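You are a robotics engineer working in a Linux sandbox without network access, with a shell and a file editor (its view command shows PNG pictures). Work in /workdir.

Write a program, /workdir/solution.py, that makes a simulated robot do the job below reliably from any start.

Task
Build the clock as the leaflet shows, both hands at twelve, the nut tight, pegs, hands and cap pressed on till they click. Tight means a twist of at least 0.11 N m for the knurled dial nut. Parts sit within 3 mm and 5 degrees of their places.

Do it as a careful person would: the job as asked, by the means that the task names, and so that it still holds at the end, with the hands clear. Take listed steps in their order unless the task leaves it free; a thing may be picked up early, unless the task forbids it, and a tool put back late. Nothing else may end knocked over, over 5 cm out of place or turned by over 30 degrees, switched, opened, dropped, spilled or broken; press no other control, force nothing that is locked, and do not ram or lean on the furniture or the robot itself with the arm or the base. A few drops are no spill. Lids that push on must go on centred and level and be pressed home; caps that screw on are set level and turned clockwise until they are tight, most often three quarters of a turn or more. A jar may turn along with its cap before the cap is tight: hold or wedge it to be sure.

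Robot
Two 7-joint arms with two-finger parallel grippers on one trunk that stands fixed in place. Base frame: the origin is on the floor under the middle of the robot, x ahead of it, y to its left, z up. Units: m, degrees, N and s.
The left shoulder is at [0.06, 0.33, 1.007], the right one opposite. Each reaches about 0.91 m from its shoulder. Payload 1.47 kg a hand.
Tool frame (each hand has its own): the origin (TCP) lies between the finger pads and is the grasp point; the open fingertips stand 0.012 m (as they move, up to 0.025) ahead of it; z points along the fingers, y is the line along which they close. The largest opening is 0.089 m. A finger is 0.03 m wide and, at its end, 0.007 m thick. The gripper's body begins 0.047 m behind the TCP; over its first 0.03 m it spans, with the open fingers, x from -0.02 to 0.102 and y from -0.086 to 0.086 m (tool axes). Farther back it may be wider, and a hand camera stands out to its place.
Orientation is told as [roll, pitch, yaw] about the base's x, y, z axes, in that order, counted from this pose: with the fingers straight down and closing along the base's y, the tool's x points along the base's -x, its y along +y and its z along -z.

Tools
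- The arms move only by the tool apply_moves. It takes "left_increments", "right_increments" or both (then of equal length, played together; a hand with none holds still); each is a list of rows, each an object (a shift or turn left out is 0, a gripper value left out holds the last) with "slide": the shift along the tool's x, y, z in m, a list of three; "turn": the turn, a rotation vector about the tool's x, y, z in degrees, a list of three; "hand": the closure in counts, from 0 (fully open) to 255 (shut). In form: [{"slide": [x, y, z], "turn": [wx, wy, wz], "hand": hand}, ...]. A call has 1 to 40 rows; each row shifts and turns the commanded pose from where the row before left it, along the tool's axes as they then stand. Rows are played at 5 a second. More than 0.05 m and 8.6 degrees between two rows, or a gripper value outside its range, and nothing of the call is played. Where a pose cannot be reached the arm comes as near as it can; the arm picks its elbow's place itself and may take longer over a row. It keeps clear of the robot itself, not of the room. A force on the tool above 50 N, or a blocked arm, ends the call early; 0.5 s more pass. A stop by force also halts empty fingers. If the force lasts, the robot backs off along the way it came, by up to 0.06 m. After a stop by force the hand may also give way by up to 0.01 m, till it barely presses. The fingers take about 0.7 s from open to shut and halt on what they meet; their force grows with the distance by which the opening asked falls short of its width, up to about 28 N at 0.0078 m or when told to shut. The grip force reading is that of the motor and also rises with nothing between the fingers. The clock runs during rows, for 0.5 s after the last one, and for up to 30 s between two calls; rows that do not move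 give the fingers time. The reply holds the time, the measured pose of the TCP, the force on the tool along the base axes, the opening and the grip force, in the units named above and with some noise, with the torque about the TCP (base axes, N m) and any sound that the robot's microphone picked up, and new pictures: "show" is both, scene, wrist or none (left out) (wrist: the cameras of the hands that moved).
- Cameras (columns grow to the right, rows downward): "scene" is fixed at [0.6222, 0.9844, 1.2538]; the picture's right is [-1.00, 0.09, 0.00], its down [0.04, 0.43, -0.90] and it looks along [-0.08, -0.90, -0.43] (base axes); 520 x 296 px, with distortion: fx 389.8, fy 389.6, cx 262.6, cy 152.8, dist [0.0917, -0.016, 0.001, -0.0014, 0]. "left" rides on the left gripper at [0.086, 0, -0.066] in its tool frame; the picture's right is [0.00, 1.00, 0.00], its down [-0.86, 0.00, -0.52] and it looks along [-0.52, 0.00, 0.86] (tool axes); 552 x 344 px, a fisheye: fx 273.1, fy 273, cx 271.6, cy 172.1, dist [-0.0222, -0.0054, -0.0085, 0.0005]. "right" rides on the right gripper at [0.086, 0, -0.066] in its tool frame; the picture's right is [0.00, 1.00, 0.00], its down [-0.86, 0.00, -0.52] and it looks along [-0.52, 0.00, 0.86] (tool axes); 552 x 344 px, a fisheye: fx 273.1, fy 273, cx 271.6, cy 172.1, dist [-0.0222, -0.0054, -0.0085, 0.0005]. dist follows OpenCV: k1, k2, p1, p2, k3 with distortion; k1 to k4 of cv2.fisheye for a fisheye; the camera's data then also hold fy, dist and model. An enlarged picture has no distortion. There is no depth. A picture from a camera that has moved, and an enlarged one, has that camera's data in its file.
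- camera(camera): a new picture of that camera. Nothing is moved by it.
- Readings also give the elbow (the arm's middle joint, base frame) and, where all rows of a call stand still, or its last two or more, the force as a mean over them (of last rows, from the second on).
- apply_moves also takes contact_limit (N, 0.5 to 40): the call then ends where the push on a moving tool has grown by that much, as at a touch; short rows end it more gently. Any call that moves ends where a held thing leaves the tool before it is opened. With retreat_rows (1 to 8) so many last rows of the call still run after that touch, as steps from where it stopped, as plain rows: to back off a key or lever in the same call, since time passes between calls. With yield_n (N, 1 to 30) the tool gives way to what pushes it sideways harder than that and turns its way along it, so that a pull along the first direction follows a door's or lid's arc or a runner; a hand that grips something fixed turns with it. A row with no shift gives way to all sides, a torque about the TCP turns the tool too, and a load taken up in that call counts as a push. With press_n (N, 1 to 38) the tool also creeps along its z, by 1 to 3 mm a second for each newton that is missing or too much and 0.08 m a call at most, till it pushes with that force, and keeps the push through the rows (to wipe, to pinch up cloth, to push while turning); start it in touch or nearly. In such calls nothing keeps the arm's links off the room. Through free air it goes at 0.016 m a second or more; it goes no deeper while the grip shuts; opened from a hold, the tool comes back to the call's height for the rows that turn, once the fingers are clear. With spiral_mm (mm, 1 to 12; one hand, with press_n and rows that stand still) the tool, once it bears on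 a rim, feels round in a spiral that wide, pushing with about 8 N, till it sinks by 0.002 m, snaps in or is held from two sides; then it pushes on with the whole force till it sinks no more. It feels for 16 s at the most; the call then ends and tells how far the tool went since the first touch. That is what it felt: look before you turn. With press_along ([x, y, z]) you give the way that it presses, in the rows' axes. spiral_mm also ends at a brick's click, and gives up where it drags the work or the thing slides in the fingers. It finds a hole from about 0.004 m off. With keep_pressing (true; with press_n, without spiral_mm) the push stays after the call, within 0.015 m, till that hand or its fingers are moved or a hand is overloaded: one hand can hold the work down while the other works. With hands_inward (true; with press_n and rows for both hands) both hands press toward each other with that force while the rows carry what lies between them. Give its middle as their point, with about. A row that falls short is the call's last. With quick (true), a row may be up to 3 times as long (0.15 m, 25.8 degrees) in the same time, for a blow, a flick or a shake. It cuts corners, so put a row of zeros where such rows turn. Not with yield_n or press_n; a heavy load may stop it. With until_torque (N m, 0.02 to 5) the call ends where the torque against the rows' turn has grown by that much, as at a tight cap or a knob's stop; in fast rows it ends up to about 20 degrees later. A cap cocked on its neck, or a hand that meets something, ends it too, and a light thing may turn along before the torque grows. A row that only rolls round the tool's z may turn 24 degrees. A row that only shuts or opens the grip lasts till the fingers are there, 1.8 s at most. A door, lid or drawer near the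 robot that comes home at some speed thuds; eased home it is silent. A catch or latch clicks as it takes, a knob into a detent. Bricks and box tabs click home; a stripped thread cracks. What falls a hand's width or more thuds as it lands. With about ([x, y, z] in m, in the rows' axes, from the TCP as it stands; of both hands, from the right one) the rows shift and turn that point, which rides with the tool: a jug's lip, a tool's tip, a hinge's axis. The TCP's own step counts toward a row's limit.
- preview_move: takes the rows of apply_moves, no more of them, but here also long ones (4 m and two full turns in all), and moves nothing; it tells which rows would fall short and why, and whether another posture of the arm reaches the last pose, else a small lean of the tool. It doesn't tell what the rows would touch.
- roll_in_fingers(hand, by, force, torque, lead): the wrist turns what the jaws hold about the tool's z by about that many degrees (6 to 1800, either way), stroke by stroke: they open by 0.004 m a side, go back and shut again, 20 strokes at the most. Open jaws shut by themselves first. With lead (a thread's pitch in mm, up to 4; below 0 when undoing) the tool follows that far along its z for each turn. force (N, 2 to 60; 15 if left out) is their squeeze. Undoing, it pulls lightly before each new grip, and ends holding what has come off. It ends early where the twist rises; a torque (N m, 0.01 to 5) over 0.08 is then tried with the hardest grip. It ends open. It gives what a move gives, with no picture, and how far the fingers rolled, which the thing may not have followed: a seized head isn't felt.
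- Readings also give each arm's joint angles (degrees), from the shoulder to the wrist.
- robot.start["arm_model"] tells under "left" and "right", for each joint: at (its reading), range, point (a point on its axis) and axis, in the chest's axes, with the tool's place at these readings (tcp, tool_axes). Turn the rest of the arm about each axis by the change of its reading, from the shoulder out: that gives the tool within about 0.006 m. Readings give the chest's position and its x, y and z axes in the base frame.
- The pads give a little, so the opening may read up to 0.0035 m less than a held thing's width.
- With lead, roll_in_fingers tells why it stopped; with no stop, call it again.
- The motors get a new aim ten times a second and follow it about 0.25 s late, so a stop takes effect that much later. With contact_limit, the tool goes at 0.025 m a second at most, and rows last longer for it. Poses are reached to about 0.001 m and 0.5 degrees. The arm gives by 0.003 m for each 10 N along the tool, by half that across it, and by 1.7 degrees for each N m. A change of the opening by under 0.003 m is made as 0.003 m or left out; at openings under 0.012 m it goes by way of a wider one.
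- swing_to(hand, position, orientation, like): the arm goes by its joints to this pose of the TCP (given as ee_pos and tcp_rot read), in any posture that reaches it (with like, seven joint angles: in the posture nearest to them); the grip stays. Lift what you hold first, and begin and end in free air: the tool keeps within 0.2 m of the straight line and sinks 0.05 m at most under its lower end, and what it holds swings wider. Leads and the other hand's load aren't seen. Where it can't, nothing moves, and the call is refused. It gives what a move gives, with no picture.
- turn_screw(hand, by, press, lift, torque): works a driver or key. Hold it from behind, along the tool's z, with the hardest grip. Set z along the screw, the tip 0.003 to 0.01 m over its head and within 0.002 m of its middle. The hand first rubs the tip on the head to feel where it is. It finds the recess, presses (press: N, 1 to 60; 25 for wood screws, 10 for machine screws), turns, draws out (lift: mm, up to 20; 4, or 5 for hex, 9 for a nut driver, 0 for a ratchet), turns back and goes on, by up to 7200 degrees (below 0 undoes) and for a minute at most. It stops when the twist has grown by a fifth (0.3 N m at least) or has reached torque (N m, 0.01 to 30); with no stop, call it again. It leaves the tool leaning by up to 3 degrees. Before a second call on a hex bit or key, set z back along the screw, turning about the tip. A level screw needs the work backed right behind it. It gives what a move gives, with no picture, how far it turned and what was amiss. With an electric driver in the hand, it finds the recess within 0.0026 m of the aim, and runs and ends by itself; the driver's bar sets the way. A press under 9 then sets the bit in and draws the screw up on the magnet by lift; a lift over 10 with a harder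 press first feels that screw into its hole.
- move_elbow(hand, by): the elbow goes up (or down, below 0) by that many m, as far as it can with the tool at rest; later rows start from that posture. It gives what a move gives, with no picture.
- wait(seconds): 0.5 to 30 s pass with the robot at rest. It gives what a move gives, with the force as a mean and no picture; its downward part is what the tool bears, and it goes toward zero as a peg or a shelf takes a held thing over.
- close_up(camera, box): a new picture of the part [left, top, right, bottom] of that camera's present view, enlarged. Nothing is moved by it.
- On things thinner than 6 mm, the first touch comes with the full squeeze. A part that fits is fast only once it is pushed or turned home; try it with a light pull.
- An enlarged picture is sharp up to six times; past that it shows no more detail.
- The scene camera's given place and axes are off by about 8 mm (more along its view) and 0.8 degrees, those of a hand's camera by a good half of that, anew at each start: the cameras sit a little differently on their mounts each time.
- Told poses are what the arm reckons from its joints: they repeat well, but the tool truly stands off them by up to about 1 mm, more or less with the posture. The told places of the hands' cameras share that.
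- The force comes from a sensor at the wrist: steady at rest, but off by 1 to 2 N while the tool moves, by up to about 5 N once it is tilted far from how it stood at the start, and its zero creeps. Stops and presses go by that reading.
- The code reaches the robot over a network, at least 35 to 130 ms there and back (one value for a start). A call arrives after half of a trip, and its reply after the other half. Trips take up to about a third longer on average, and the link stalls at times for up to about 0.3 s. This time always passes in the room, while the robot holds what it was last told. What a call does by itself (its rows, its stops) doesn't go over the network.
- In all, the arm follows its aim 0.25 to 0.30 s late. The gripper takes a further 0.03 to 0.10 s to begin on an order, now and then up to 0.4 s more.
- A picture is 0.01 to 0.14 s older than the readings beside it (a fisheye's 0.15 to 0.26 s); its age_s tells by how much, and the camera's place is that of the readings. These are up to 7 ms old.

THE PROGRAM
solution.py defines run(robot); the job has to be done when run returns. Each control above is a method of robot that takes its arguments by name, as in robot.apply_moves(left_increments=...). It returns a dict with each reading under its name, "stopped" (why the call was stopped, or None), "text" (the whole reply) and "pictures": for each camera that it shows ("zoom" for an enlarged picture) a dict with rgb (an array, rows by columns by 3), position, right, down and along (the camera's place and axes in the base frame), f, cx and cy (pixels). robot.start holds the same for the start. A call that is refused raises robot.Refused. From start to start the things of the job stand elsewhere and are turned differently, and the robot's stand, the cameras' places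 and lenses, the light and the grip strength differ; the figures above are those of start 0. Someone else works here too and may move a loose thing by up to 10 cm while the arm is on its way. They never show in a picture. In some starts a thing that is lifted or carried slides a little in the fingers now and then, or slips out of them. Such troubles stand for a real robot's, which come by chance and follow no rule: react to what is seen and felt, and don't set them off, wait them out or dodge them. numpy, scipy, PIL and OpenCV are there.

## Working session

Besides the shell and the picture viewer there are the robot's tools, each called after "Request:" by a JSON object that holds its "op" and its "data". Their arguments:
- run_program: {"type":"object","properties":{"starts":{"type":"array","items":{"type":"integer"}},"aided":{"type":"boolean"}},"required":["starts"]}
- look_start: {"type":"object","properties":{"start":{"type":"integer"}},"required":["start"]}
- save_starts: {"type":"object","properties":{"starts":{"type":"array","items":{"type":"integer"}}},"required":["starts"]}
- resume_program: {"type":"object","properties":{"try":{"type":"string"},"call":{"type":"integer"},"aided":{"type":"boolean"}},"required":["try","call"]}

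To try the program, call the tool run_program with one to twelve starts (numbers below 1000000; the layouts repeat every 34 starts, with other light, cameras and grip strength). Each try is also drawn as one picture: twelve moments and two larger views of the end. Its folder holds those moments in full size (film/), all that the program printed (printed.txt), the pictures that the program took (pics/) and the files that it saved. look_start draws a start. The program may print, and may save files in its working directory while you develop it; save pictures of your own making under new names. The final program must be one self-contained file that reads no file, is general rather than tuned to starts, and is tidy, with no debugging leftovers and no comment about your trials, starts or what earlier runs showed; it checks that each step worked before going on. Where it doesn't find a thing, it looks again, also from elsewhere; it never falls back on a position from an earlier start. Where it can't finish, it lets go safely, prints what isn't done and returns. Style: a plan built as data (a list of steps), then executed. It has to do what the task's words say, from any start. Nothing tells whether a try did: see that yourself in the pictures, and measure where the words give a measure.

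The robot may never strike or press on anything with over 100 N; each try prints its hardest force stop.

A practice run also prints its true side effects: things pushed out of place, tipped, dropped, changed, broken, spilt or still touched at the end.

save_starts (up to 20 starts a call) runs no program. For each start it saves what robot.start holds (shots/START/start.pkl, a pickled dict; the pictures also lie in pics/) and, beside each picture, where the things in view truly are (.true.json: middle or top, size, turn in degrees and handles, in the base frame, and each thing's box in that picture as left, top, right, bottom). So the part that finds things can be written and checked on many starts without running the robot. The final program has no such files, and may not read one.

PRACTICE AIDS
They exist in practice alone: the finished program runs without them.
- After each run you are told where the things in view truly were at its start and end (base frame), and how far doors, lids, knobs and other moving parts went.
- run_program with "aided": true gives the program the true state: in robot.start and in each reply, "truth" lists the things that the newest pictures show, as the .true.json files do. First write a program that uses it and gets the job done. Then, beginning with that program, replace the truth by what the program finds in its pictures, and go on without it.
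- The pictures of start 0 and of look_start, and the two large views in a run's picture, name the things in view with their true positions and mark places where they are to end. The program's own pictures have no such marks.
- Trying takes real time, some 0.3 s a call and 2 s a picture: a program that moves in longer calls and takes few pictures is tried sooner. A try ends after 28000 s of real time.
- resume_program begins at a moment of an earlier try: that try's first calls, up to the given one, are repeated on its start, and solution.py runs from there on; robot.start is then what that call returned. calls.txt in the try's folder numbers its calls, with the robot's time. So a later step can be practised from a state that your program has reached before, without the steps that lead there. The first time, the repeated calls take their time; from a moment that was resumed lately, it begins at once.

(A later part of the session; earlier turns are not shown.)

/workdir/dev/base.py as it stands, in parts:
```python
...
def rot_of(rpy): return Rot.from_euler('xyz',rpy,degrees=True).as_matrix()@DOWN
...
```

```bash
cd /workdir && ls && ls dev runs && cat dev/base.py dev/kin.py dev/e5.py
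```

```text
dev
pics
runs
shots
solution.py
start0
v
dev:
base.py
e1.py
e2.py
e3.py
e4.py
e5.py
grid.py
kin.py
mont.py
truth.py

runs:
002_start1
003_start1
004_start1
005_start9
007_start9
008_start0
008_start10
008_start13
008_start2
008_start4
008_start6
008_start7
008_start8
import numpy as np, cv2, pickle
from scipy.spatial.transform import Rotation as Rot
DOWN=np.diag([-1.,1.,-1.])
def rot_of(rpy): return Rot.from_euler('xyz',rpy,degrees=True).as_matrix()@DOWN
def rpy_of(R): return Rot.from_matrix(R@DOWN).as_euler('xyz',degrees=True)
class Arm:
    def __init__(s,robot,side):
        s.r=robot; s.side=side; s.upd(robot.start); s.cp=s.p.copy(); s.cR=s.R.copy()
    def upd(s,o):
        s.o=o; s.p=np.array(o[s.side+'_ee_pos']); s.R=rot_of(o[s.side+'_tcp_rot'])
    def rows(s,p,R,step=0.045,ang=8,hand=None,p0=None,R0=None):
        p0=s.cp if p0 is None else p0; R0=s.cR if R0 is None else R0
        p=np.array(p,float); rv=Rot.from_matrix(R0.T@R).as_rotvec()
        n=max(1,int(np.ceil(np.linalg.norm(p-p0)/step)),int(np.ceil(np.degrees(np.linalg.norm(rv))/ang)))
        out=[]; Rk=R0
        for k in range(n):
            row={'slide':(Rk.T@(p-p0)/n).tolist(),'turn':np.degrees(rv/n).tolist()}
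            if hand is not None: row['hand']=hand
            out.append(row); Rk=Rk@Rot.from_rotvec(rv/n).as_matrix()
        return out
    def go(s,p,R=None,step=0.045,ang=8,hand=None,**kw):
        R=s.cR if R is None else R
        rows=s.rows(p,R,step,ang,hand)
        for i in range(0,len(rows),40):
            o=s.r.apply_moves(**{s.side+'_increments':rows[i:i+40]},**kw); s.upd(o)
        if o['stopped']: s.cp=s.p.copy(); s.cR=s.R.copy()
        else: s.cp=np.array(p,float); s.cR=R
        print(s.side,'go',np.round(p,4),np.round(rpy_of(R),1),'->',s.p,o[s.side+'_tcp_rot'],o['stopped'],'t',o['time'],'j',o[s.side+'_joint angles'])
        return o
def save(name,pic):
    cv2.imwrite(name+'.png',pic['rgb'][:,:,::-1])
    pickle.dump(pic,open(name+'.pkl','wb'))
def fish_px(pic,P):
    d=np.array(P)-pic['position']; x,y,z=d@pic['right'],d@pic['down'],d@pic['along']
    r=np.hypot(x,y); th=np.arctan2(r,z); k=pic['dist']
    td=th*(1+k[0]*th**2+k[1]*th**4+k[2]*th**6+k[3]*th**8)
    return np.array([pic['cx']+pic['f']*td*x/r,pic['cy']+pic['fy']*td*y/r])
def zoom(robot,side,pic,P,rad):
    u=fish_px(pic,P); h=rad/np.linalg.norm(np.array(P)-pic['position'])*pic['f']
    box=[max(0,u[0]-h),max(0,u[1]-h),min(552,u[0]+h),min(344,u[1]+h)]
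    o=robot.close_up(camera=side,box=[float(b) for b in box])
    return o['pictures']['zoom']
def look(arm,P,dist,yaw=0,pitch=0):
    R=Rot.from_euler('z',yaw,degrees=True).as_matrix()@rot_of([0,pitch,0])
    cam=np.array(P)-dist*(R@np.array([-0.517,0,0.856]))
    o=arm.go(cam-R@np.array([0.086,0,-0.066]),R)
    arm.r.wait(seconds=0.5)
    return arm.r.camera(camera=arm.side)['pictures'][arm.side]
def axis_rot(a,t):
    x,y,z=a; c,s=np.cos(t),np.sin(t); C=1-c
    return np.array([[c+x*x*C,x*y*C-z*s,x*z*C+y*s],[y*x*C+z*s,c+y*y*C,y*z*C-x*s],[z*x*C-y*s,z*y*C+x*s,c+z*z*C]])
class Chain:
    def __init__(s,start,side):
        m=start['arm_model'][side]; c=np.array(start['chest position'])
        s.q0=np.radians(m['at']); s.lim=np.radians(m['range']); s.P=np.array(m['point'])+c
        s.A=np.array(m['axis']); s.A/=np.linalg.norm(s.A,axis=1)[:,None]; s.tcp=np.array(m['tcp'])+c
        s.T=Rot.from_matrix(np.array(m['tool_axes']).T).as_matrix(); s.sign=np.array([-1,1,-1,1,-1,1,-1.]) if side=='left' else np.ones(7)
    def fk(s,q):
        R=np.eye(3); t=np.zeros(3); P=np.empty((7,3)); A=np.empty((7,3))
        for j in range(7):
            P[j]=R@s.P[j]+t; A[j]=R@s.A[j]
            R=R@axis_rot(s.A[j],q[j]-s.q0[j]); t=P[j]-R@s.P[j]
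        return R@s.tcp+t,R@s.T,P,A
    def ik(s,p,R,q,rest=None,n=60):
        q=np.array(q,float)
        for it in range(n):
            pc,Rc,P,A=s.fk(q)
            e=np.r_[p-pc,0.3*Rot.from_matrix(R@Rc.T).as_rotvec()]
            J=np.vstack([np.cross(A,pc-P).T,0.3*A.T])
            Ji=J.T@np.linalg.inv(J@J.T+1e-4*np.eye(6))
            dq=Ji@e
            if rest is not None and it<n-15:
                g=np.zeros(7); g[2]=rest-q[2]; dq+=(np.eye(7)-Ji@J)@g*0.5
            m=np.abs(dq).max()
            if m>0.3: dq*=0.3/m
            q=np.clip(q+dq,s.lim[:,0]+0.03,s.lim[:,1]-0.03)
            if m<1e-4: break
        return q,np.linalg.norm(e)
    def natural(s,p,R,q3=0.):
        az=np.arctan2(p[1]-s.P[0][1],p[0]-s.P[0][0]); best=None
        yaw=np.arctan2(R[1,0],R[0,0])
        for q5,q6 in ((0,1.0),(1.3,0.8),(-1.3,0.8),(0,-0.3)):
            q7=(az-yaw+np.pi)%(2*np.pi)-np.pi
            q=np.array([az,0.5,q3,1.4,q5,q6,np.clip(q7-q5,-2.9,2.9)])*s.sign
            q,e=s.ik(np.array(p),R,q,rest=q3*s.sign[2])
            c=e*1000+np.abs(q[4])*0.3+abs(q[2]-q3*s.sign[2])
            if best is None or c<best[0]: best=(c,q,e)
        return np.degrees(best[1]),best[2]
def tool(head,tilt=0,roll=0):
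    """camera side faces the heading; fingers lean toward the heading by tilt."""
    return Rot.from_euler('z',head+180,degrees=True).as_matrix()@rot_of([0,tilt,0])@Rot.from_euler('z',roll,degrees=True).as_matrix()
def swing(arm,p,R,q3=0.):
    ch=Chain(arm.r.start,arm.side) if not hasattr(arm,'ch') else arm.ch
    q,e=ch.natural(p,R,np.radians(q3))
    o=arm.r.swing_to(hand=arm.side,position=[float(a) for a in p],orientation=rpy_of(R).tolist(),like=q.tolist()); arm.upd(o); arm.cp=np.array(p,float); arm.cR=R
    print(arm.side,'swing',np.round(p,4),'e %.4f'%e,q.round(0),'->',arm.p,o[arm.side+'_joint angles'],o['stopped'],'t',o['time'])
    return o
def tipz(w): return 0.059098+np.sqrt(0.055**2-(w/2+0.026003-0.035)**2)+0.061-0.15
def counts(w): return int(np.clip(round(255*(1-w/0.0888)),0,255))
LOG=[]
def keep(tag,arm,o,key):
    LOG.append(dict(tag=tag,side=arm.side,pic=o['pictures'][key],o={k:v for k,v in o.items() if k not in('pictures',)}))
def shot(arm,tag,box):
    o=arm.r.close_up(camera=arm.side,box=[float(b) for b in box]); keep(tag,arm,o,'zoom'); LOG[-1]['pose']=arm.o; 
def aim(arm,P,dist,head,tilt,up=8):
    R=tool(head,tilt); a=np.radians(31.1-up)
    cam=np.array(P)-dist*(R@np.array([-np.sin(a),0,np.cos(a)]))
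    arm.go(cam-R@np.array([0.086,0,-0.066]),R); arm.upd(arm.r.wait(seconds=1.0))
def run(robot):
    L=Arm(robot,'left'); R=Arm(robot,'right')
    T=robot.start['truth']
    g=lambda n:[np.array(t['centre']) for t in T if t['name']==n]
    c=g('clock case')[0]
    swing(L,[0.5,0.35,1.02],tool(0,25)); swing(R,[0.5,-0.25,1.02],tool(0,25))
    for k in range(4):
        o=robot.wait(seconds=0.5); R.upd(o); L.upd(o); print(o['time'],o['right_ee_pos'],o['right_tcp_rot'],o['left_ee_pos'],o['left_tcp_rot'],o['right_force'],o['right_moment'])
    for A in (L,R):
        o=robot.camera(camera=A.side); keep('survey',A,o,A.side)
    for box in ([130,30,290,190],[260,30,420,190],[130,130,290,290],[260,130,420,290]): shot(R,'survey_zoom',box)
    shot(L,'survey_zoom',[150,30,400,280])
    for A,h0,park in ((R,20,[0.5,-0.4,1.0]),(L,-25,[0.5,0.35,1.0])):
        for (dx,dy,d,h,t) in ((0,0,0.26,0,25),(-0.04,0.05,0.26,0,25),(-0.04,-0.05,0.26,0,25),(0,0,0.2,0,25),(0,0,0.26,35,35),(0,0,0.26,-35,35),(0,0,0.26,0,10)):
            aim(A,c+[dx,dy,0],d,h0+h,t)
            if (dx,d,h,t)==(0,0.26,0,25): o=robot.camera(camera=A.side); fish=o['pictures'][A.side]; keep('fish',A,o,A.side)
            pic=dict(fish); pic['position']=A.p+A.R@np.array([0.086,0,-0.066]); pic['right']=A.R[:,1]; pic['down']=A.R@np.array([-0.856,0,-0.517]); pic['along']=A.R@np.array([-0.517,0,0.856])
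            u=fish_px(pic,c); hh=0.08/d*273
            shot(A,'case',[max(0,u[0]-hh),max(0,u[1]-hh),u[0]+hh,min(344,u[1]+hh)])
        aim(A,c+[0,0,0],0.26,h0,25)
        for hand in (0,128,215):
            A.go(A.cp,hand=hand); A.upd(robot.wait(seconds=1.0))
            if hand==0: shot(A,'finger',[90,200,220,330]); shot(A,'finger',[330,200,460,330])
            elif hand==128: shot(A,'finger',[180,170,364,344])
            else: shot(A,'finger',[212,180,332,300])
        A.go(park,tool(0,25),hand=0)
    pickle.dump(LOG,open('log.pkl','wb'))
```

```bash
cd /workdir && cat dev/grid.py dev/truth.py && ls runs/008_start0 runs/008_start0/pics && cat runs/008_start0/printed.txt | head -50
```

```text
import sys, cv2, numpy as np
# grid.py out ncol rot180(0/1) files...
out=sys.argv[1]; n=int(sys.argv[2]); rot=int(sys.argv[3]); ims=[]
for f in sys.argv[4:]:
    im=cv2.imread(f)
    if rot: im=im[::-1,::-1].copy()
    cv2.putText(im,f.split('/')[-1][:-4],(4,16),0,0.55,(0,255,255),1)
    ims.append(im)
h=max(i.shape[0] for i in ims); w=max(i.shape[1] for i in ims)
ims=[cv2.copyMakeBorder(i,0,h-i.shape[0],0,w-i.shape[1],0) for i in ims]
while len(ims)%n: ims.append(ims[0]*0)
cv2.imwrite(out,np.vstack([np.hstack(ims[i:i+n]) for i in range(0,len(ims),n)]))
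import json,sys,glob
def truth(i):
    out={}
    for c in ('scene','left','right'):
        for t in json.load(open(f'/workdir/shots/{i}/pics/000_{c}.true.json'))['things']:
            out[(t['name'],tuple(t['centre']))]=t
    return list(out.values())
if __name__=='__main__':
    for i in sys.argv[1:]:
        print('== start',i)
        for t in sorted(truth(i),key=lambda t:t['name']):
            print('  ',t['name'],t['centre'],t['size'],t['yaw'],t['tilt'],t['foot_top_z'],{k:v for k,v in t.items() if k not in('name','centre','size','yaw','tilt','foot_top_z','box')})
runs/008_start0:
calls.txt
film
film.png
log.pkl
pics
printed.txt
solution.py

runs/008_start0/pics:
000_left.json
000_left.png
000_right.json
000_right.png
000_scene.json
000_scene.png
008_left.json
008_left.png
009_right.json
009_right.png
010_zoom.json
010_zoom.png
011_zoom.json
011_zoom.png
012_zoom.json
012_zoom.png
013_zoom.json
013_zoom.png
014_zoom.json
014_zoom.png
018_right.json
018_right.png
019_zoom.json
019_zoom.png
023_zoom.json
023_zoom.png
026_zoom.json
026_zoom.png
030_zoom.json
030_zoom.png
034_zoom.json
034_zoom.png
037_zoom.json
037_zoom.png
041_zoom.json
041_zoom.png
047_zoom.json
047_zoom.png
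048_zoom.json
048_zoom.png
051_zoom.json
051_zoom.png
055_zoom.json
055_zoom.png
060_left.json
060_left.png
061_zoom.json
061_zoom.png
065_zoom.json
065_zoom.png
068_zoom.json
068_zoom.png
072_zoom.json
072_zoom.png
075_zoom.json
075_zoom.png
079_zoom.json
079_zoom.png
083_zoom.json
083_zoom.png
089_zoom.json
089_zoom.png
090_zoom.json
090_zoom.png
093_zoom.json
093_zoom.png
097_zoom.json
097_zoom.png
left swing [0.5  0.35 1.02] e 0.0000 [ -3. -24.  -0. 141.   2.  38.  -4.] -> [0.5003 0.3501 1.0195] [-1.5, -24.5, -1.4, 141.2, 1.0, 38.2, -3.5] None t 3.5
right swing [ 0.5  -0.25  1.02] e 0.0000 [ 12. -23.   0. 139.  -8.  39.  17.] -> [ 0.4997 -0.25    1.0197] [13.0, -22.8, -1.0, 139.4, -8.5, 39.3, 17.4] None t 7.4
8.5 [0.4998, -0.25, 1.0201] [0.0, 24.9, -179.8] [0.5003, 0.3499, 1.0196] [-0.1, 25.2, 179.9] [0.7, -0.2, 0.2] [0.04, 0.11, 0.01]
9.6 [0.4998, -0.25, 1.0201] [0.0, 24.9, -179.8] [0.5003, 0.3498, 1.0196] [-0.1, 25.2, 179.9] [0.4, -0.2, 0.6] [0.03, 0.09, 0.01]
10.7 [0.4998, -0.25, 1.0201] [0.0, 24.9, -179.8] [0.5003, 0.3499, 1.0196] [-0.1, 25.2, 179.9] [0.7, -0.3, 0.5] [0.05, 0.12, 0.02]
11.8 [0.4998, -0.25, 1.0201] [0.0, 24.9, -179.8] [0.5003, 0.3499, 1.0196] [-0.1, 25.2, 179.9] [0.7, -0.3, 0.4] [0.05, 0.12, 0.02]
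right go [0.6379 0.0139 0.9237] [   0.   25. -160.] -> [0.6382 0.0137 0.9246] [-0.2, 25.1, -160.2] None t 15.2 j [23.3, 26.2, 9.5, 98.4, -16.6, 31.9, 23.3]
right go [0.5979 0.0639 0.9237] [   0.   25. -160.] -> [0.5984 0.0641 0.9232] [-0.2, 25.1, -160.1] None t 18.8 j [30.0, 25.6, 8.6, 99.1, -20.0, 32.9, 31.8]
right go [ 0.5979 -0.0361  0.9237] [   0.   25. -160.] -> [ 0.5975 -0.036   0.9236] [-0.3, 25.1, -160.1] None t 21.7 j [19.7, 15.5, 9.9, 114.4, -13.9, 26.0, 19.8]
right go [0.6397 0.0146 0.8637] [   0.   25. -160.] -> [0.6398 0.0146 0.8632] [-0.2, 25.0, -160.1] None t 24.5 j [25.0, 31.7, 6.8, 100.3, -18.9, 24.5, 25.8]
right go [ 0.6436 -0.0366  0.911 ] [   0.   35. -125.] -> [ 0.6438 -0.0366  0.9109] [0.0, 34.9, -124.9] None t 28.5 j [-17.7, 30.7, 45.4, 109.9, -3.3, 18.3, -34.4]
right go [0.6097 0.0563 0.911 ] [  0.  35. 165.] -> [0.6107 0.0563 0.9107] [0.1, 35.2, 164.8] None t 32.6 j [59.4, 32.3, -21.6, 93.6, -28.7, 39.9, 77.7]
right go [0.6796 0.0291 0.9333] [   0.   10. -160.] -> [0.679  0.0307 0.933 ] [0.1, 9.8, -160.0] None t 36.2 j [29.9, 46.7, 1.7, 57.0, -3.5, 66.7, 12.1]
right go [0.6379 0.0139 0.9237] [   0.   25. -160.] -> [0.6378 0.0151 0.9238] [0.3, 25.1, -160.1] None t 39.0 j [32.9, 26.1, -1.3, 98.4, -9.3, 31.3, 18.9]
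right go [0.6379 0.0139 0.9237] [   0.   25. -160.] -> [0.6379 0.0151 0.9237] [0.3, 25.0, -160.0] None t 41.4 j [32.9, 26.1, -1.2, 98.3, -9.2, 31.5, 18.8]
right go [0.6379 0.0139 0.9237] [   0.   25. -160.] -> [0.6379 0.0148 0.9237] [-0.2, 25.2, -160.3] None t 44.4 j [32.5, 26.0, -1.0, 98.7, -8.8, 30.9, 18.5]
right go [0.6379 0.0139 0.9237] [   0.   25. -160.] -> [0.6379 0.0148 0.9236] [-0.2, 25.2, -160.3] None t 47.1 j [32.5, 26.0, -1.0, 98.7, -8.8, 30.9, 18.5]
right go [ 0.5 -0.4  1. ] [  0.  25. 180.] -> [ 0.4995 -0.399   0.9993] [0.0, 25.0, -179.9] None t 51.6 j [10.6, -23.5, -20.0, 142.4, -6.4, 35.2, -5.3]
left go [0.6398 0.0588 0.9237] [  0.  25. 155.] -> [0.6399 0.0601 0.9241] [-0.1, 25.1, 155.2] None t 54.6 j [13.3, 20.2, 12.5, 108.1, -8.9, 27.3, 6.3]
left go [0.5998 0.1088 0.9237] [  0.  25. 155.] -> [0.601  0.1078 0.9244] [-0.1, 25.1, 155.1] None t 58.1 j [8.0, 10.7, 14.4, 121.3, -3.4, 23.3, -0.5]
left go [0.5998 0.0088 0.9237] [  0.  25. 155.] -> [0.6004 0.0096 0.9232] [-0.1, 25.0, 155.1] None t 61.8 j [19.1, 18.4, 12.6, 110.7, -14.0, 27.0, 16.5]
left go [0.6416 0.058  0.8637] [  0.  25. 155.] -> [0.6421 0.0573 0.8641] [-0.1, 25.1, 155.1] None t 65.2 j [13.9, 26.5, 11.5, 109.6, -13.3, 19.7, 9.8]
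left go [0.6081 0.019  0.911 ] [   0.   35. -170.] -> [0.6085 0.0196 0.9112] [-0.1, 35.0, -170.0] None t 68.5 j [49.7, 21.3, -17.1, 109.5, -38.2, 29.8, 75.3]
left go [0.6499 0.1087 0.911 ] [  0.  35. 120.] -> [0.6501 0.1088 0.9117] [-0.1, 35.1, 120.1] None t 72.8 j [-33.1, 31.8, 54.1, 111.8, 1.0, 23.5, -49.9]
left go [0.68   0.04   0.9333] [  0.  10. 155.] -> [0.6802 0.0402 0.9333] [-0.1, 10.2, 154.8] None t 77.0 j [9.7, 39.0, 22.9, 73.0, -16.7, 60.8, 8.5]
left go [0.6398 0.0588 0.9237] [  0.  25. 155.] -> [0.6402 0.0594 0.9238] [0.0, 25.0, 154.9] None t 79.9 j [2.6, 21.8, 24.1, 107.5, -16.9, 28.3, 11.3]
left go [0.6398 0.0588 0.9237] [  0.  25. 155.] -> [0.6402 0.0594 0.9238] [0.0, 24.9, 154.8] None t 82.2 j [2.6, 21.8, 24.2, 107.4, -16.8, 28.5, 11.2]
left go [0.6398 0.0588 0.9237] [  0.  25. 155.] -> [0.6402 0.0594 0.9238] [0.0, 24.9, 154.8] None t 85.2 j [2.6, 21.8, 24.2, 107.4, -16.8, 28.5, 11.2]
left go [0.6398 0.0588 0.9237] [  0.  25. 155.] -> [0.6402 0.0594 0.9238] [0.0, 24.9, 154.8] None t 88.1 j [2.6, 21.8, 24.2, 107.4, -16.8, 28.5, 11.2]
left go [0.5  0.35 1.  ] [  0.  25. 180.] -> [0.4995 0.3506 0.9996] [0.1, 24.9, 180.0] None t 92.0 j [-15.2, -23.7, 11.5, 143.3, 10.9, 35.5, -11.2]
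```

```bash
cd /workdir && P=runs/008_start0/pics; python3 dev/grid.py v/a.png 3 1 $P/010_zoom.png $P/011_zoom.png $P/014_zoom.png $P/012_zoom.png $P/013_zoom.png $P/019_zoom.png; python3 dev/grid.py v/b.png 3 1 $P/047_zoom.png $P/048_zoom.png $P/051_zoom.png $P/055_zoom.png $P/030_zoom.png $P/034_zoom.png;  python3 dev/grid.py v/c.png 2 1 $P/008_left.png $P/009_right.png $P/018_right.png $P/060_left.png
```

```text
(no output)
```

View /workdir/v/a.png

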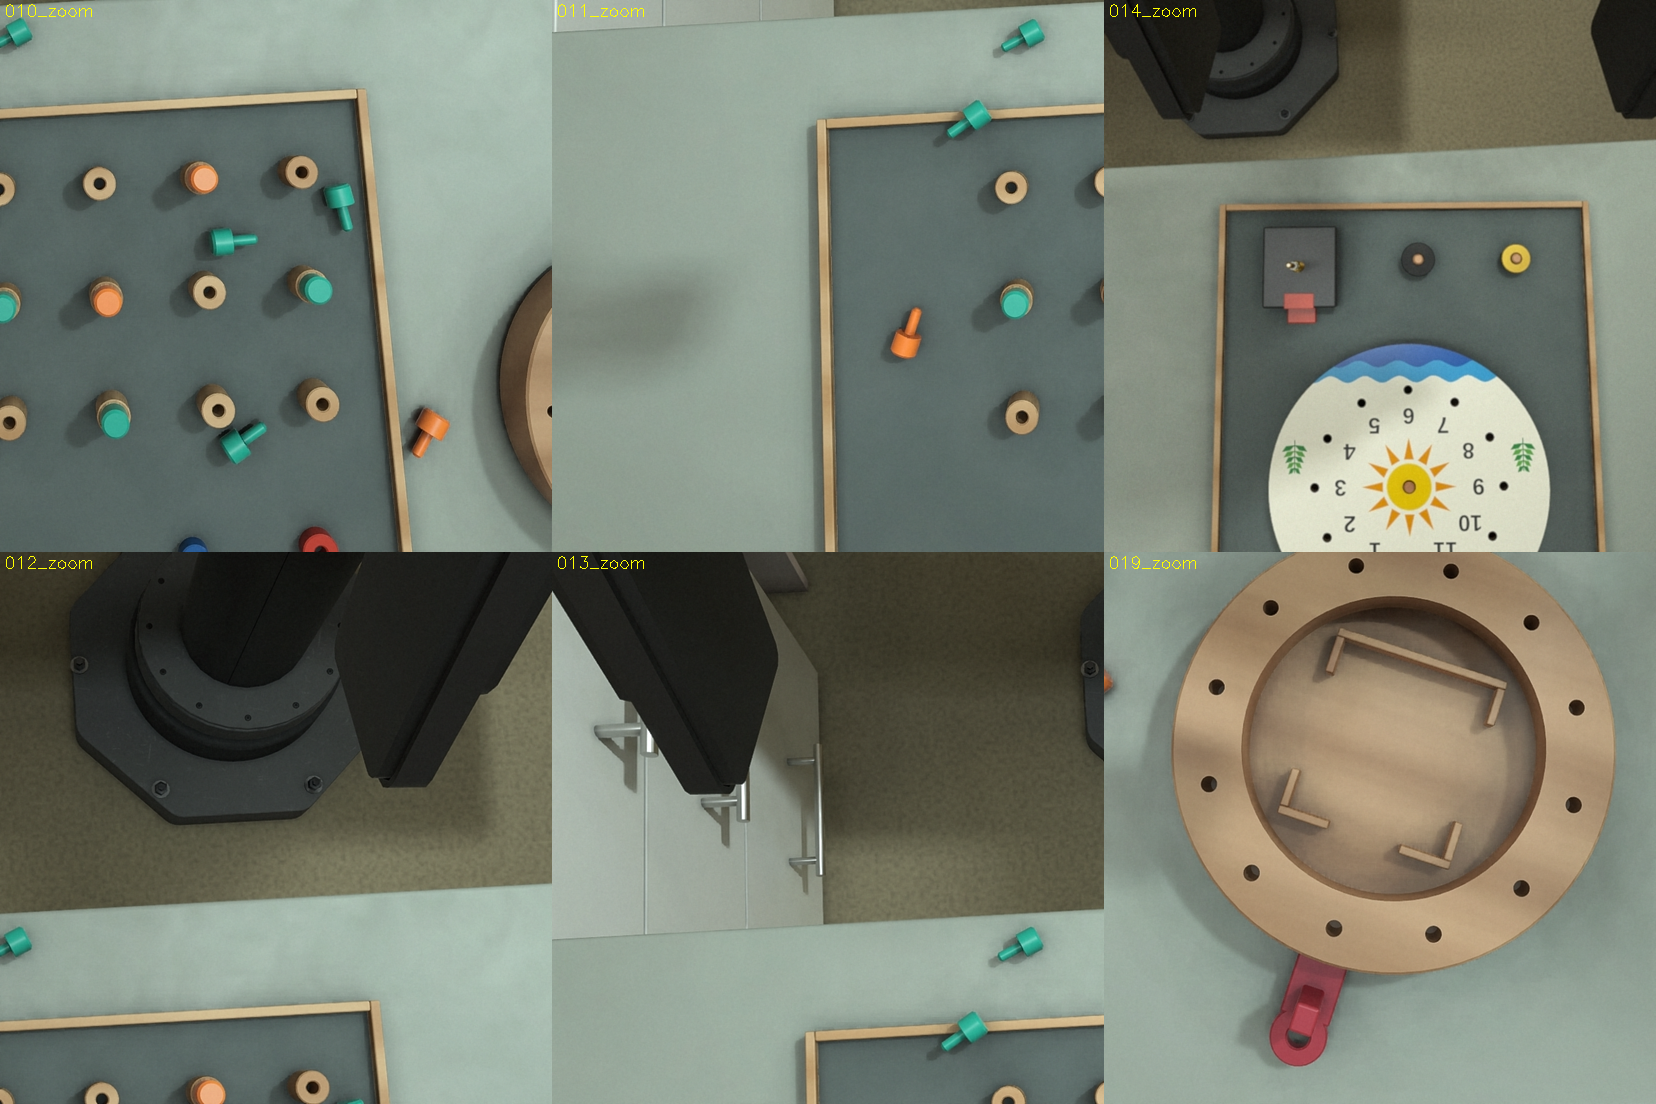

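View /workdir/v/b.png

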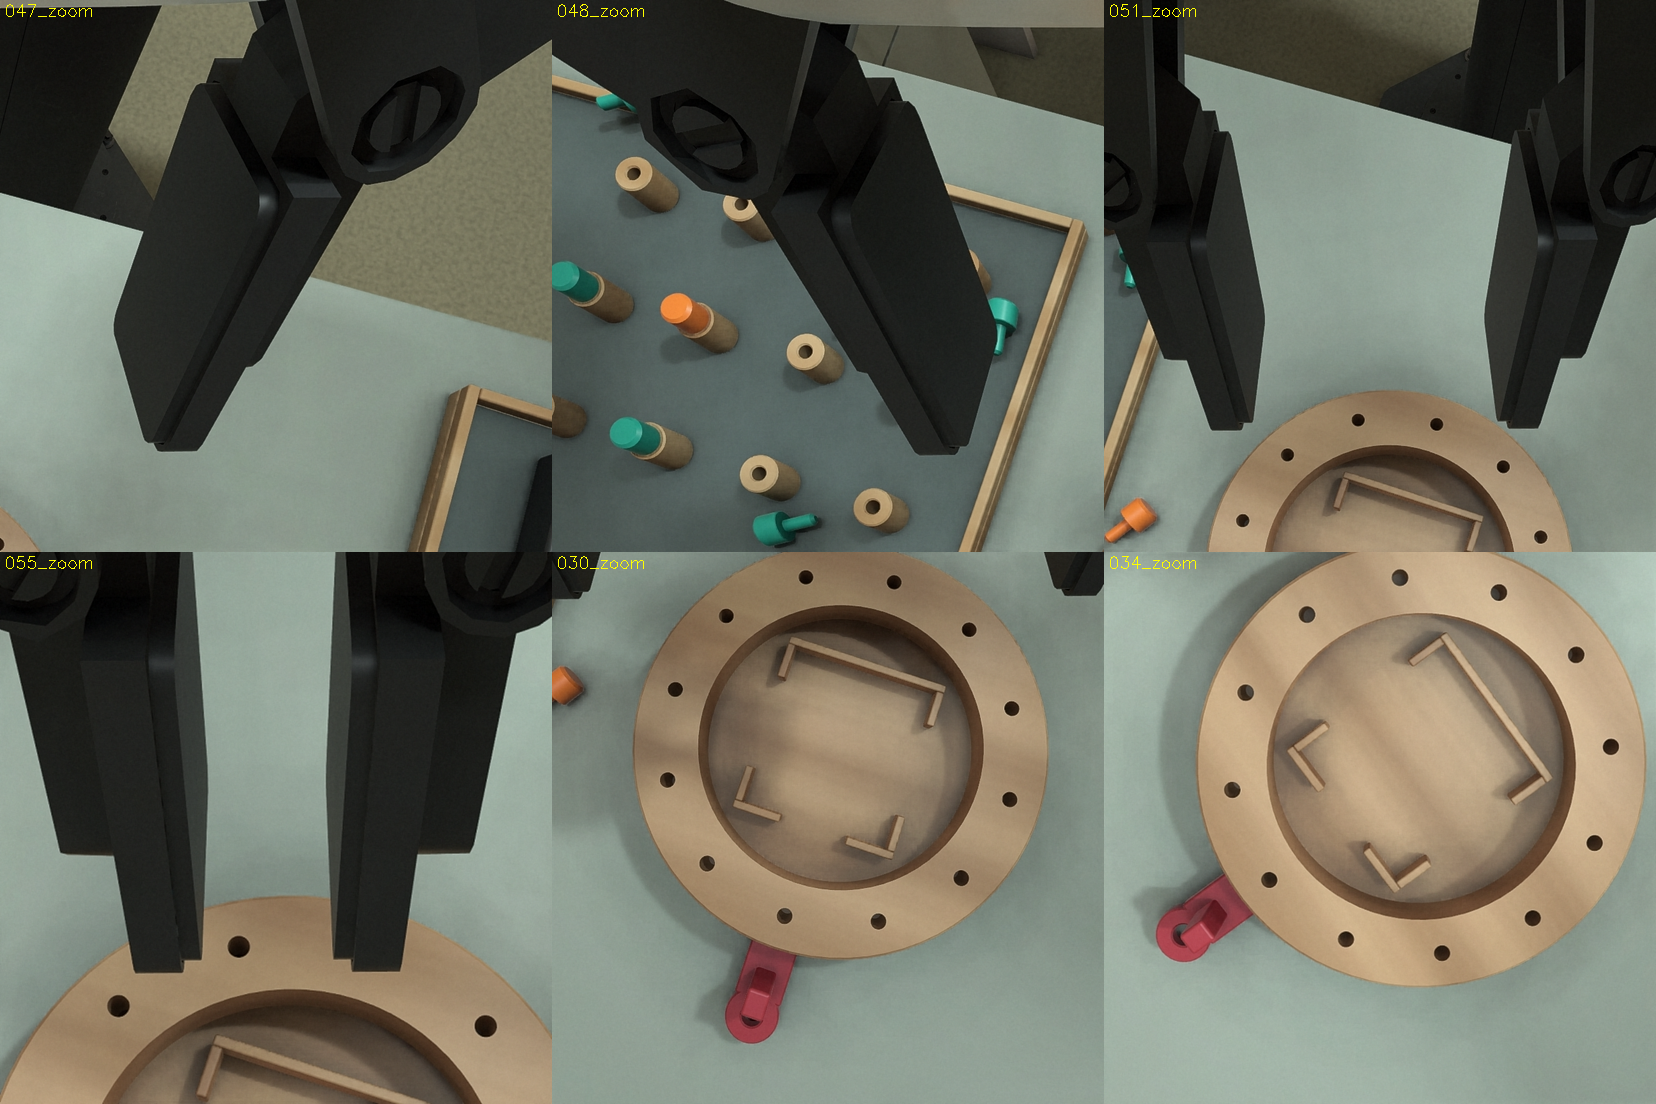

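View /workdir/v/c.png

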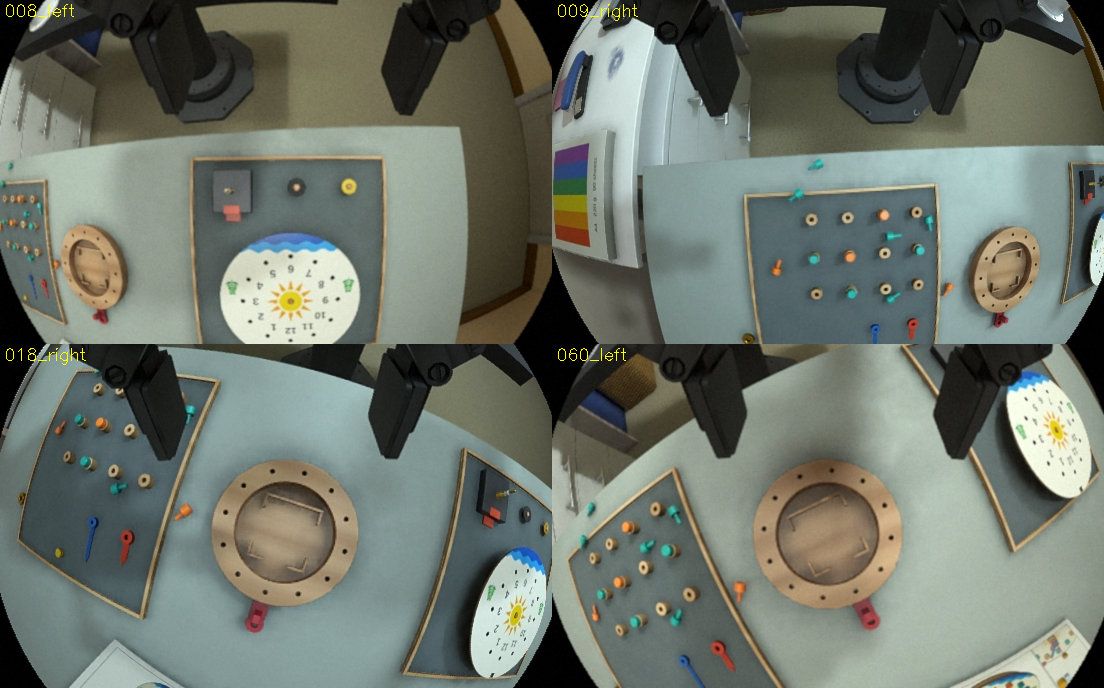

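```bash
cd /workdir && cat > dev/cal1.py <<'EOF'
import pickle,sys,numpy as np,cv2
sys.path.insert(0,'dev')
from base import *
from scipy.optimize import least_squares
np.set_printoptions(precision=4,suppress=True,linewidth=160)
def holes(pic):
    im=pic['rgb'].astype(np.float32); g=im.mean(2)
    bg=cv2.medianBlur(pic['rgb'],41).astype(np.float32)
    wood=(bg[...,0]>bg[...,2]*1.2)
    rel=g/(bg.mean(2)+1)
    m=((rel<0.62)&wood).astype(np.uint8)
    n,lab,st,ce=cv2.connectedComponentsWithStats(m)
    out=[]
    for i in range(1,n):
        x,y,w,h,a=st[i]
        if 80<a<600 and 0.7<w/h<1.4 and a>0.65*w*h and x>1 and y>1 and x+w<551 and y+h<551: out.append(ce[i])
    return np.array(out)
if __name__=='__main__':
  for s in (0,2,4,6,7,8,10,13):
    L=pickle.load(open(f'runs/008_start{s}/log.pkl','rb'))
    for side in ('left','right'):
        V=[e for e in L if e['tag']=='case' and e['side']==side]
        if s==0 and side=='left': print({k:v for k,v in V[0]['pic'].items() if k!='rgb'}, V[0]['o'].keys())
        D=[]
        for e in V:
            pic=e['pic']; p=np.array(e['pose'][side+'_ee_pos']); R=rot_of(e['pose'][side+'_tcp_rot'])
            C=np.array([pic['right'],pic['down'],pic['along']]).T
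            print(s,side,len(holes(pic)),R.T@(pic['position']-p),Rot.from_matrix(R.T@C).as_rotvec(degrees=True),pic['f'])
        
EOF
python3 dev/cal1.py | head -50
```

```text
{'position': array([0.6835, 0.0379, 1.0197]), 'right': array([-0.4196, -0.9078, -0.0019]), 'down': array([-0.9026,  0.417 ,  0.1064]), 'along': array([-0.0958,  0.0464, -0.9944]), 'f': 800.0, 'cx': 269.0, 'cy': 408.1, 'age_s': 0.198} dict_keys(['stopped', 'text', '2.93 times; it has an f, cx and cy of its own', 'truth'])
0 left 12 [ 0.0849  0.0018 -0.0658] [-24.4507 -24.4676  87.6197] 800.0
0 left 11 [ 0.0852  0.0017 -0.066 ] [-24.4413 -24.4631  87.5311] 717.0
0 left 12 [ 0.085   0.0016 -0.0659] [-24.4334 -24.4861  87.6125] 724.9
0 left 12 [ 0.0851  0.0015 -0.0657] [-24.4501 -24.4555  87.6219] 573.2
0 left 11 [ 0.0852  0.0015 -0.0662] [-24.4147 -24.384   87.6672] 800.0
0 left 12 [ 0.0848  0.0014 -0.0657] [-24.3782 -24.4254  87.5228] 800.5
0 left 12 [ 0.0852  0.0017 -0.0659] [-24.4095 -24.4821  87.5703] 800.5
0 right 12 [ 0.0884 -0.0003 -0.0657] [-24.4137 -24.4208  87.5509] 800.5
0 right 12 [ 0.0885 -0.0007 -0.066 ] [-24.4315 -24.4448  87.63  ] 717.4
0 right 10 [ 0.0884 -0.0008 -0.0657] [-24.4215 -24.427   87.5503] 708.3
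0 right 12 [ 0.0884 -0.0006 -0.0658] [-24.4345 -24.4323  87.5372] 574.4
0 right 12 [ 0.0885 -0.0005 -0.0658] [-24.3477 -24.4218  87.5711] 800.5
0 right 12 [ 0.0879 -0.0003 -0.0659] [-24.3728 -24.4652  87.5673] 800.5
0 right 12 [ 0.0885 -0.0005 -0.0661] [-24.3319 -24.4018  87.5468] 800.0
2 left 11 [ 0.0851  0.0016 -0.066 ] [-24.5236 -24.3321  87.558 ] 798.3
2 left 11 [ 0.0849  0.0015 -0.0658] [-24.5884 -24.3701  87.6148] 717.0
2 left 11 [ 0.085   0.0016 -0.0657] [-24.5437 -24.3838  87.6129] 722.5
2 left 11 [ 0.0853  0.0014 -0.0658] [-24.5584 -24.3347  87.6087] 572.9
2 left 9 [ 0.0853  0.0014 -0.0658] [-24.4981 -24.4513  87.5989] 801.7
2 left 11 [ 0.085   0.0019 -0.0662] [-24.4589 -24.2478  87.572 ] 800.0
2 left 12 [ 0.085   0.0014 -0.0661] [-24.5156 -24.388   87.6317] 801.2
2 right 11 [ 0.0887 -0.0006 -0.0659] [-24.4708 -24.4396  87.6232] 800.0
2 right 10 [ 0.0884 -0.0006 -0.0658] [-24.4608 -24.4429  87.6199] 718.8
2 right 11 [ 0.0884 -0.0006 -0.0659] [-24.463  -24.433   87.5991] 709.6
2 right 12 [ 0.0879 -0.0005 -0.0662] [-24.458  -24.4442  87.6208] 574.4
2 right 11 [ 0.0883 -0.0004 -0.066 ] [-24.4694 -24.4266  87.6128] 800.0
2 right 10 [ 0.0885 -0.0006 -0.0657] [-24.5133 -24.4173  87.5621] 801.2
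2 right 12 [ 0.0886 -0.0004 -0.0658] [-24.4562 -24.4501  87.5888] 800.0
4 left 10 [ 0.0853  0.0018 -0.0659] [-24.3652 -24.4092  87.6664] 799.4
4 left 10 [ 0.0851  0.0015 -0.0658] [-24.3184 -24.4375  87.6054] 717.9
4 left 10 [ 0.085   0.0016 -0.0658] [-24.3769 -24.3439  87.6835] 721.6
4 left 10 [ 0.0853  0.0012 -0.0657] [-24.3679 -24.3591  87.6825] 573.8
4 left 10 [ 0.0846  0.0016 -0.0659] [-24.3993 -24.289   87.6558] 800.5
4 left 11 [ 0.0852  0.0016 -0.0658] [-24.3552 -24.4197  87.6251] 801.2
4 left 11 [ 0.085   0.0015 -0.0657] [-24.3264 -24.45    87.6007] 802.3
4 right 11 [ 0.0884 -0.0006 -0.0655] [-24.3908 -24.2913  87.626 ] 800.5
4 right 11 [ 0.0884 -0.0006 -0.0656] [-24.3715 -24.3169  87.611 ] 717.4
4 right 11 [ 0.0882 -0.0005 -0.0659] [-24.4223 -24.2925  87.6915] 711.5
4 right 12 [ 0.0884 -0.0008 -0.0658] [-24.3981 -24.3061  87.6125] 573.8
4 right 12 [ 0.0884 -0.0004 -0.066 ] [-24.4624 -24.3011  87.6113] 800.5
4 right 11 [ 0.0883 -0.0006 -0.0658] [-24.3008 -24.3881  87.6388] 800.5
4 right 13 [ 0.0884 -0.0006 -0.0659] [-24.3508 -24.2979  87.6917] 801.2
6 left 11 [ 0.0852  0.0018 -0.0659] [-24.4414 -24.4462  87.6861] 800.5
6 left 11 [ 0.0853  0.0016 -0.0656] [-24.4412 -24.4237  87.6945] 717.4
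6 left 11 [ 0.085   0.0016 -0.066 ] [-24.4294 -24.429   87.6963] 722.1
6 left 12 [ 0.085   0.0019 -0.0659] [-24.4266 -24.4428  87.6789] 574.0
6 left 10 [ 0.085   0.0017 -0.066 ] [-24.4029 -24.3698  87.6686] 799.4
6 left 12 [ 0.0848  0.0017 -0.0661] [-24.3967 -24.4708  87.6111] 801.2
6 left 12 [ 0.0851  0.0017 -0.0658] [-24.3978 -24.5006  87.5911] 801.7Exception ignored on flushing sys.stdout:
BrokenPipeError: [Errno 32] Broken pipe
```

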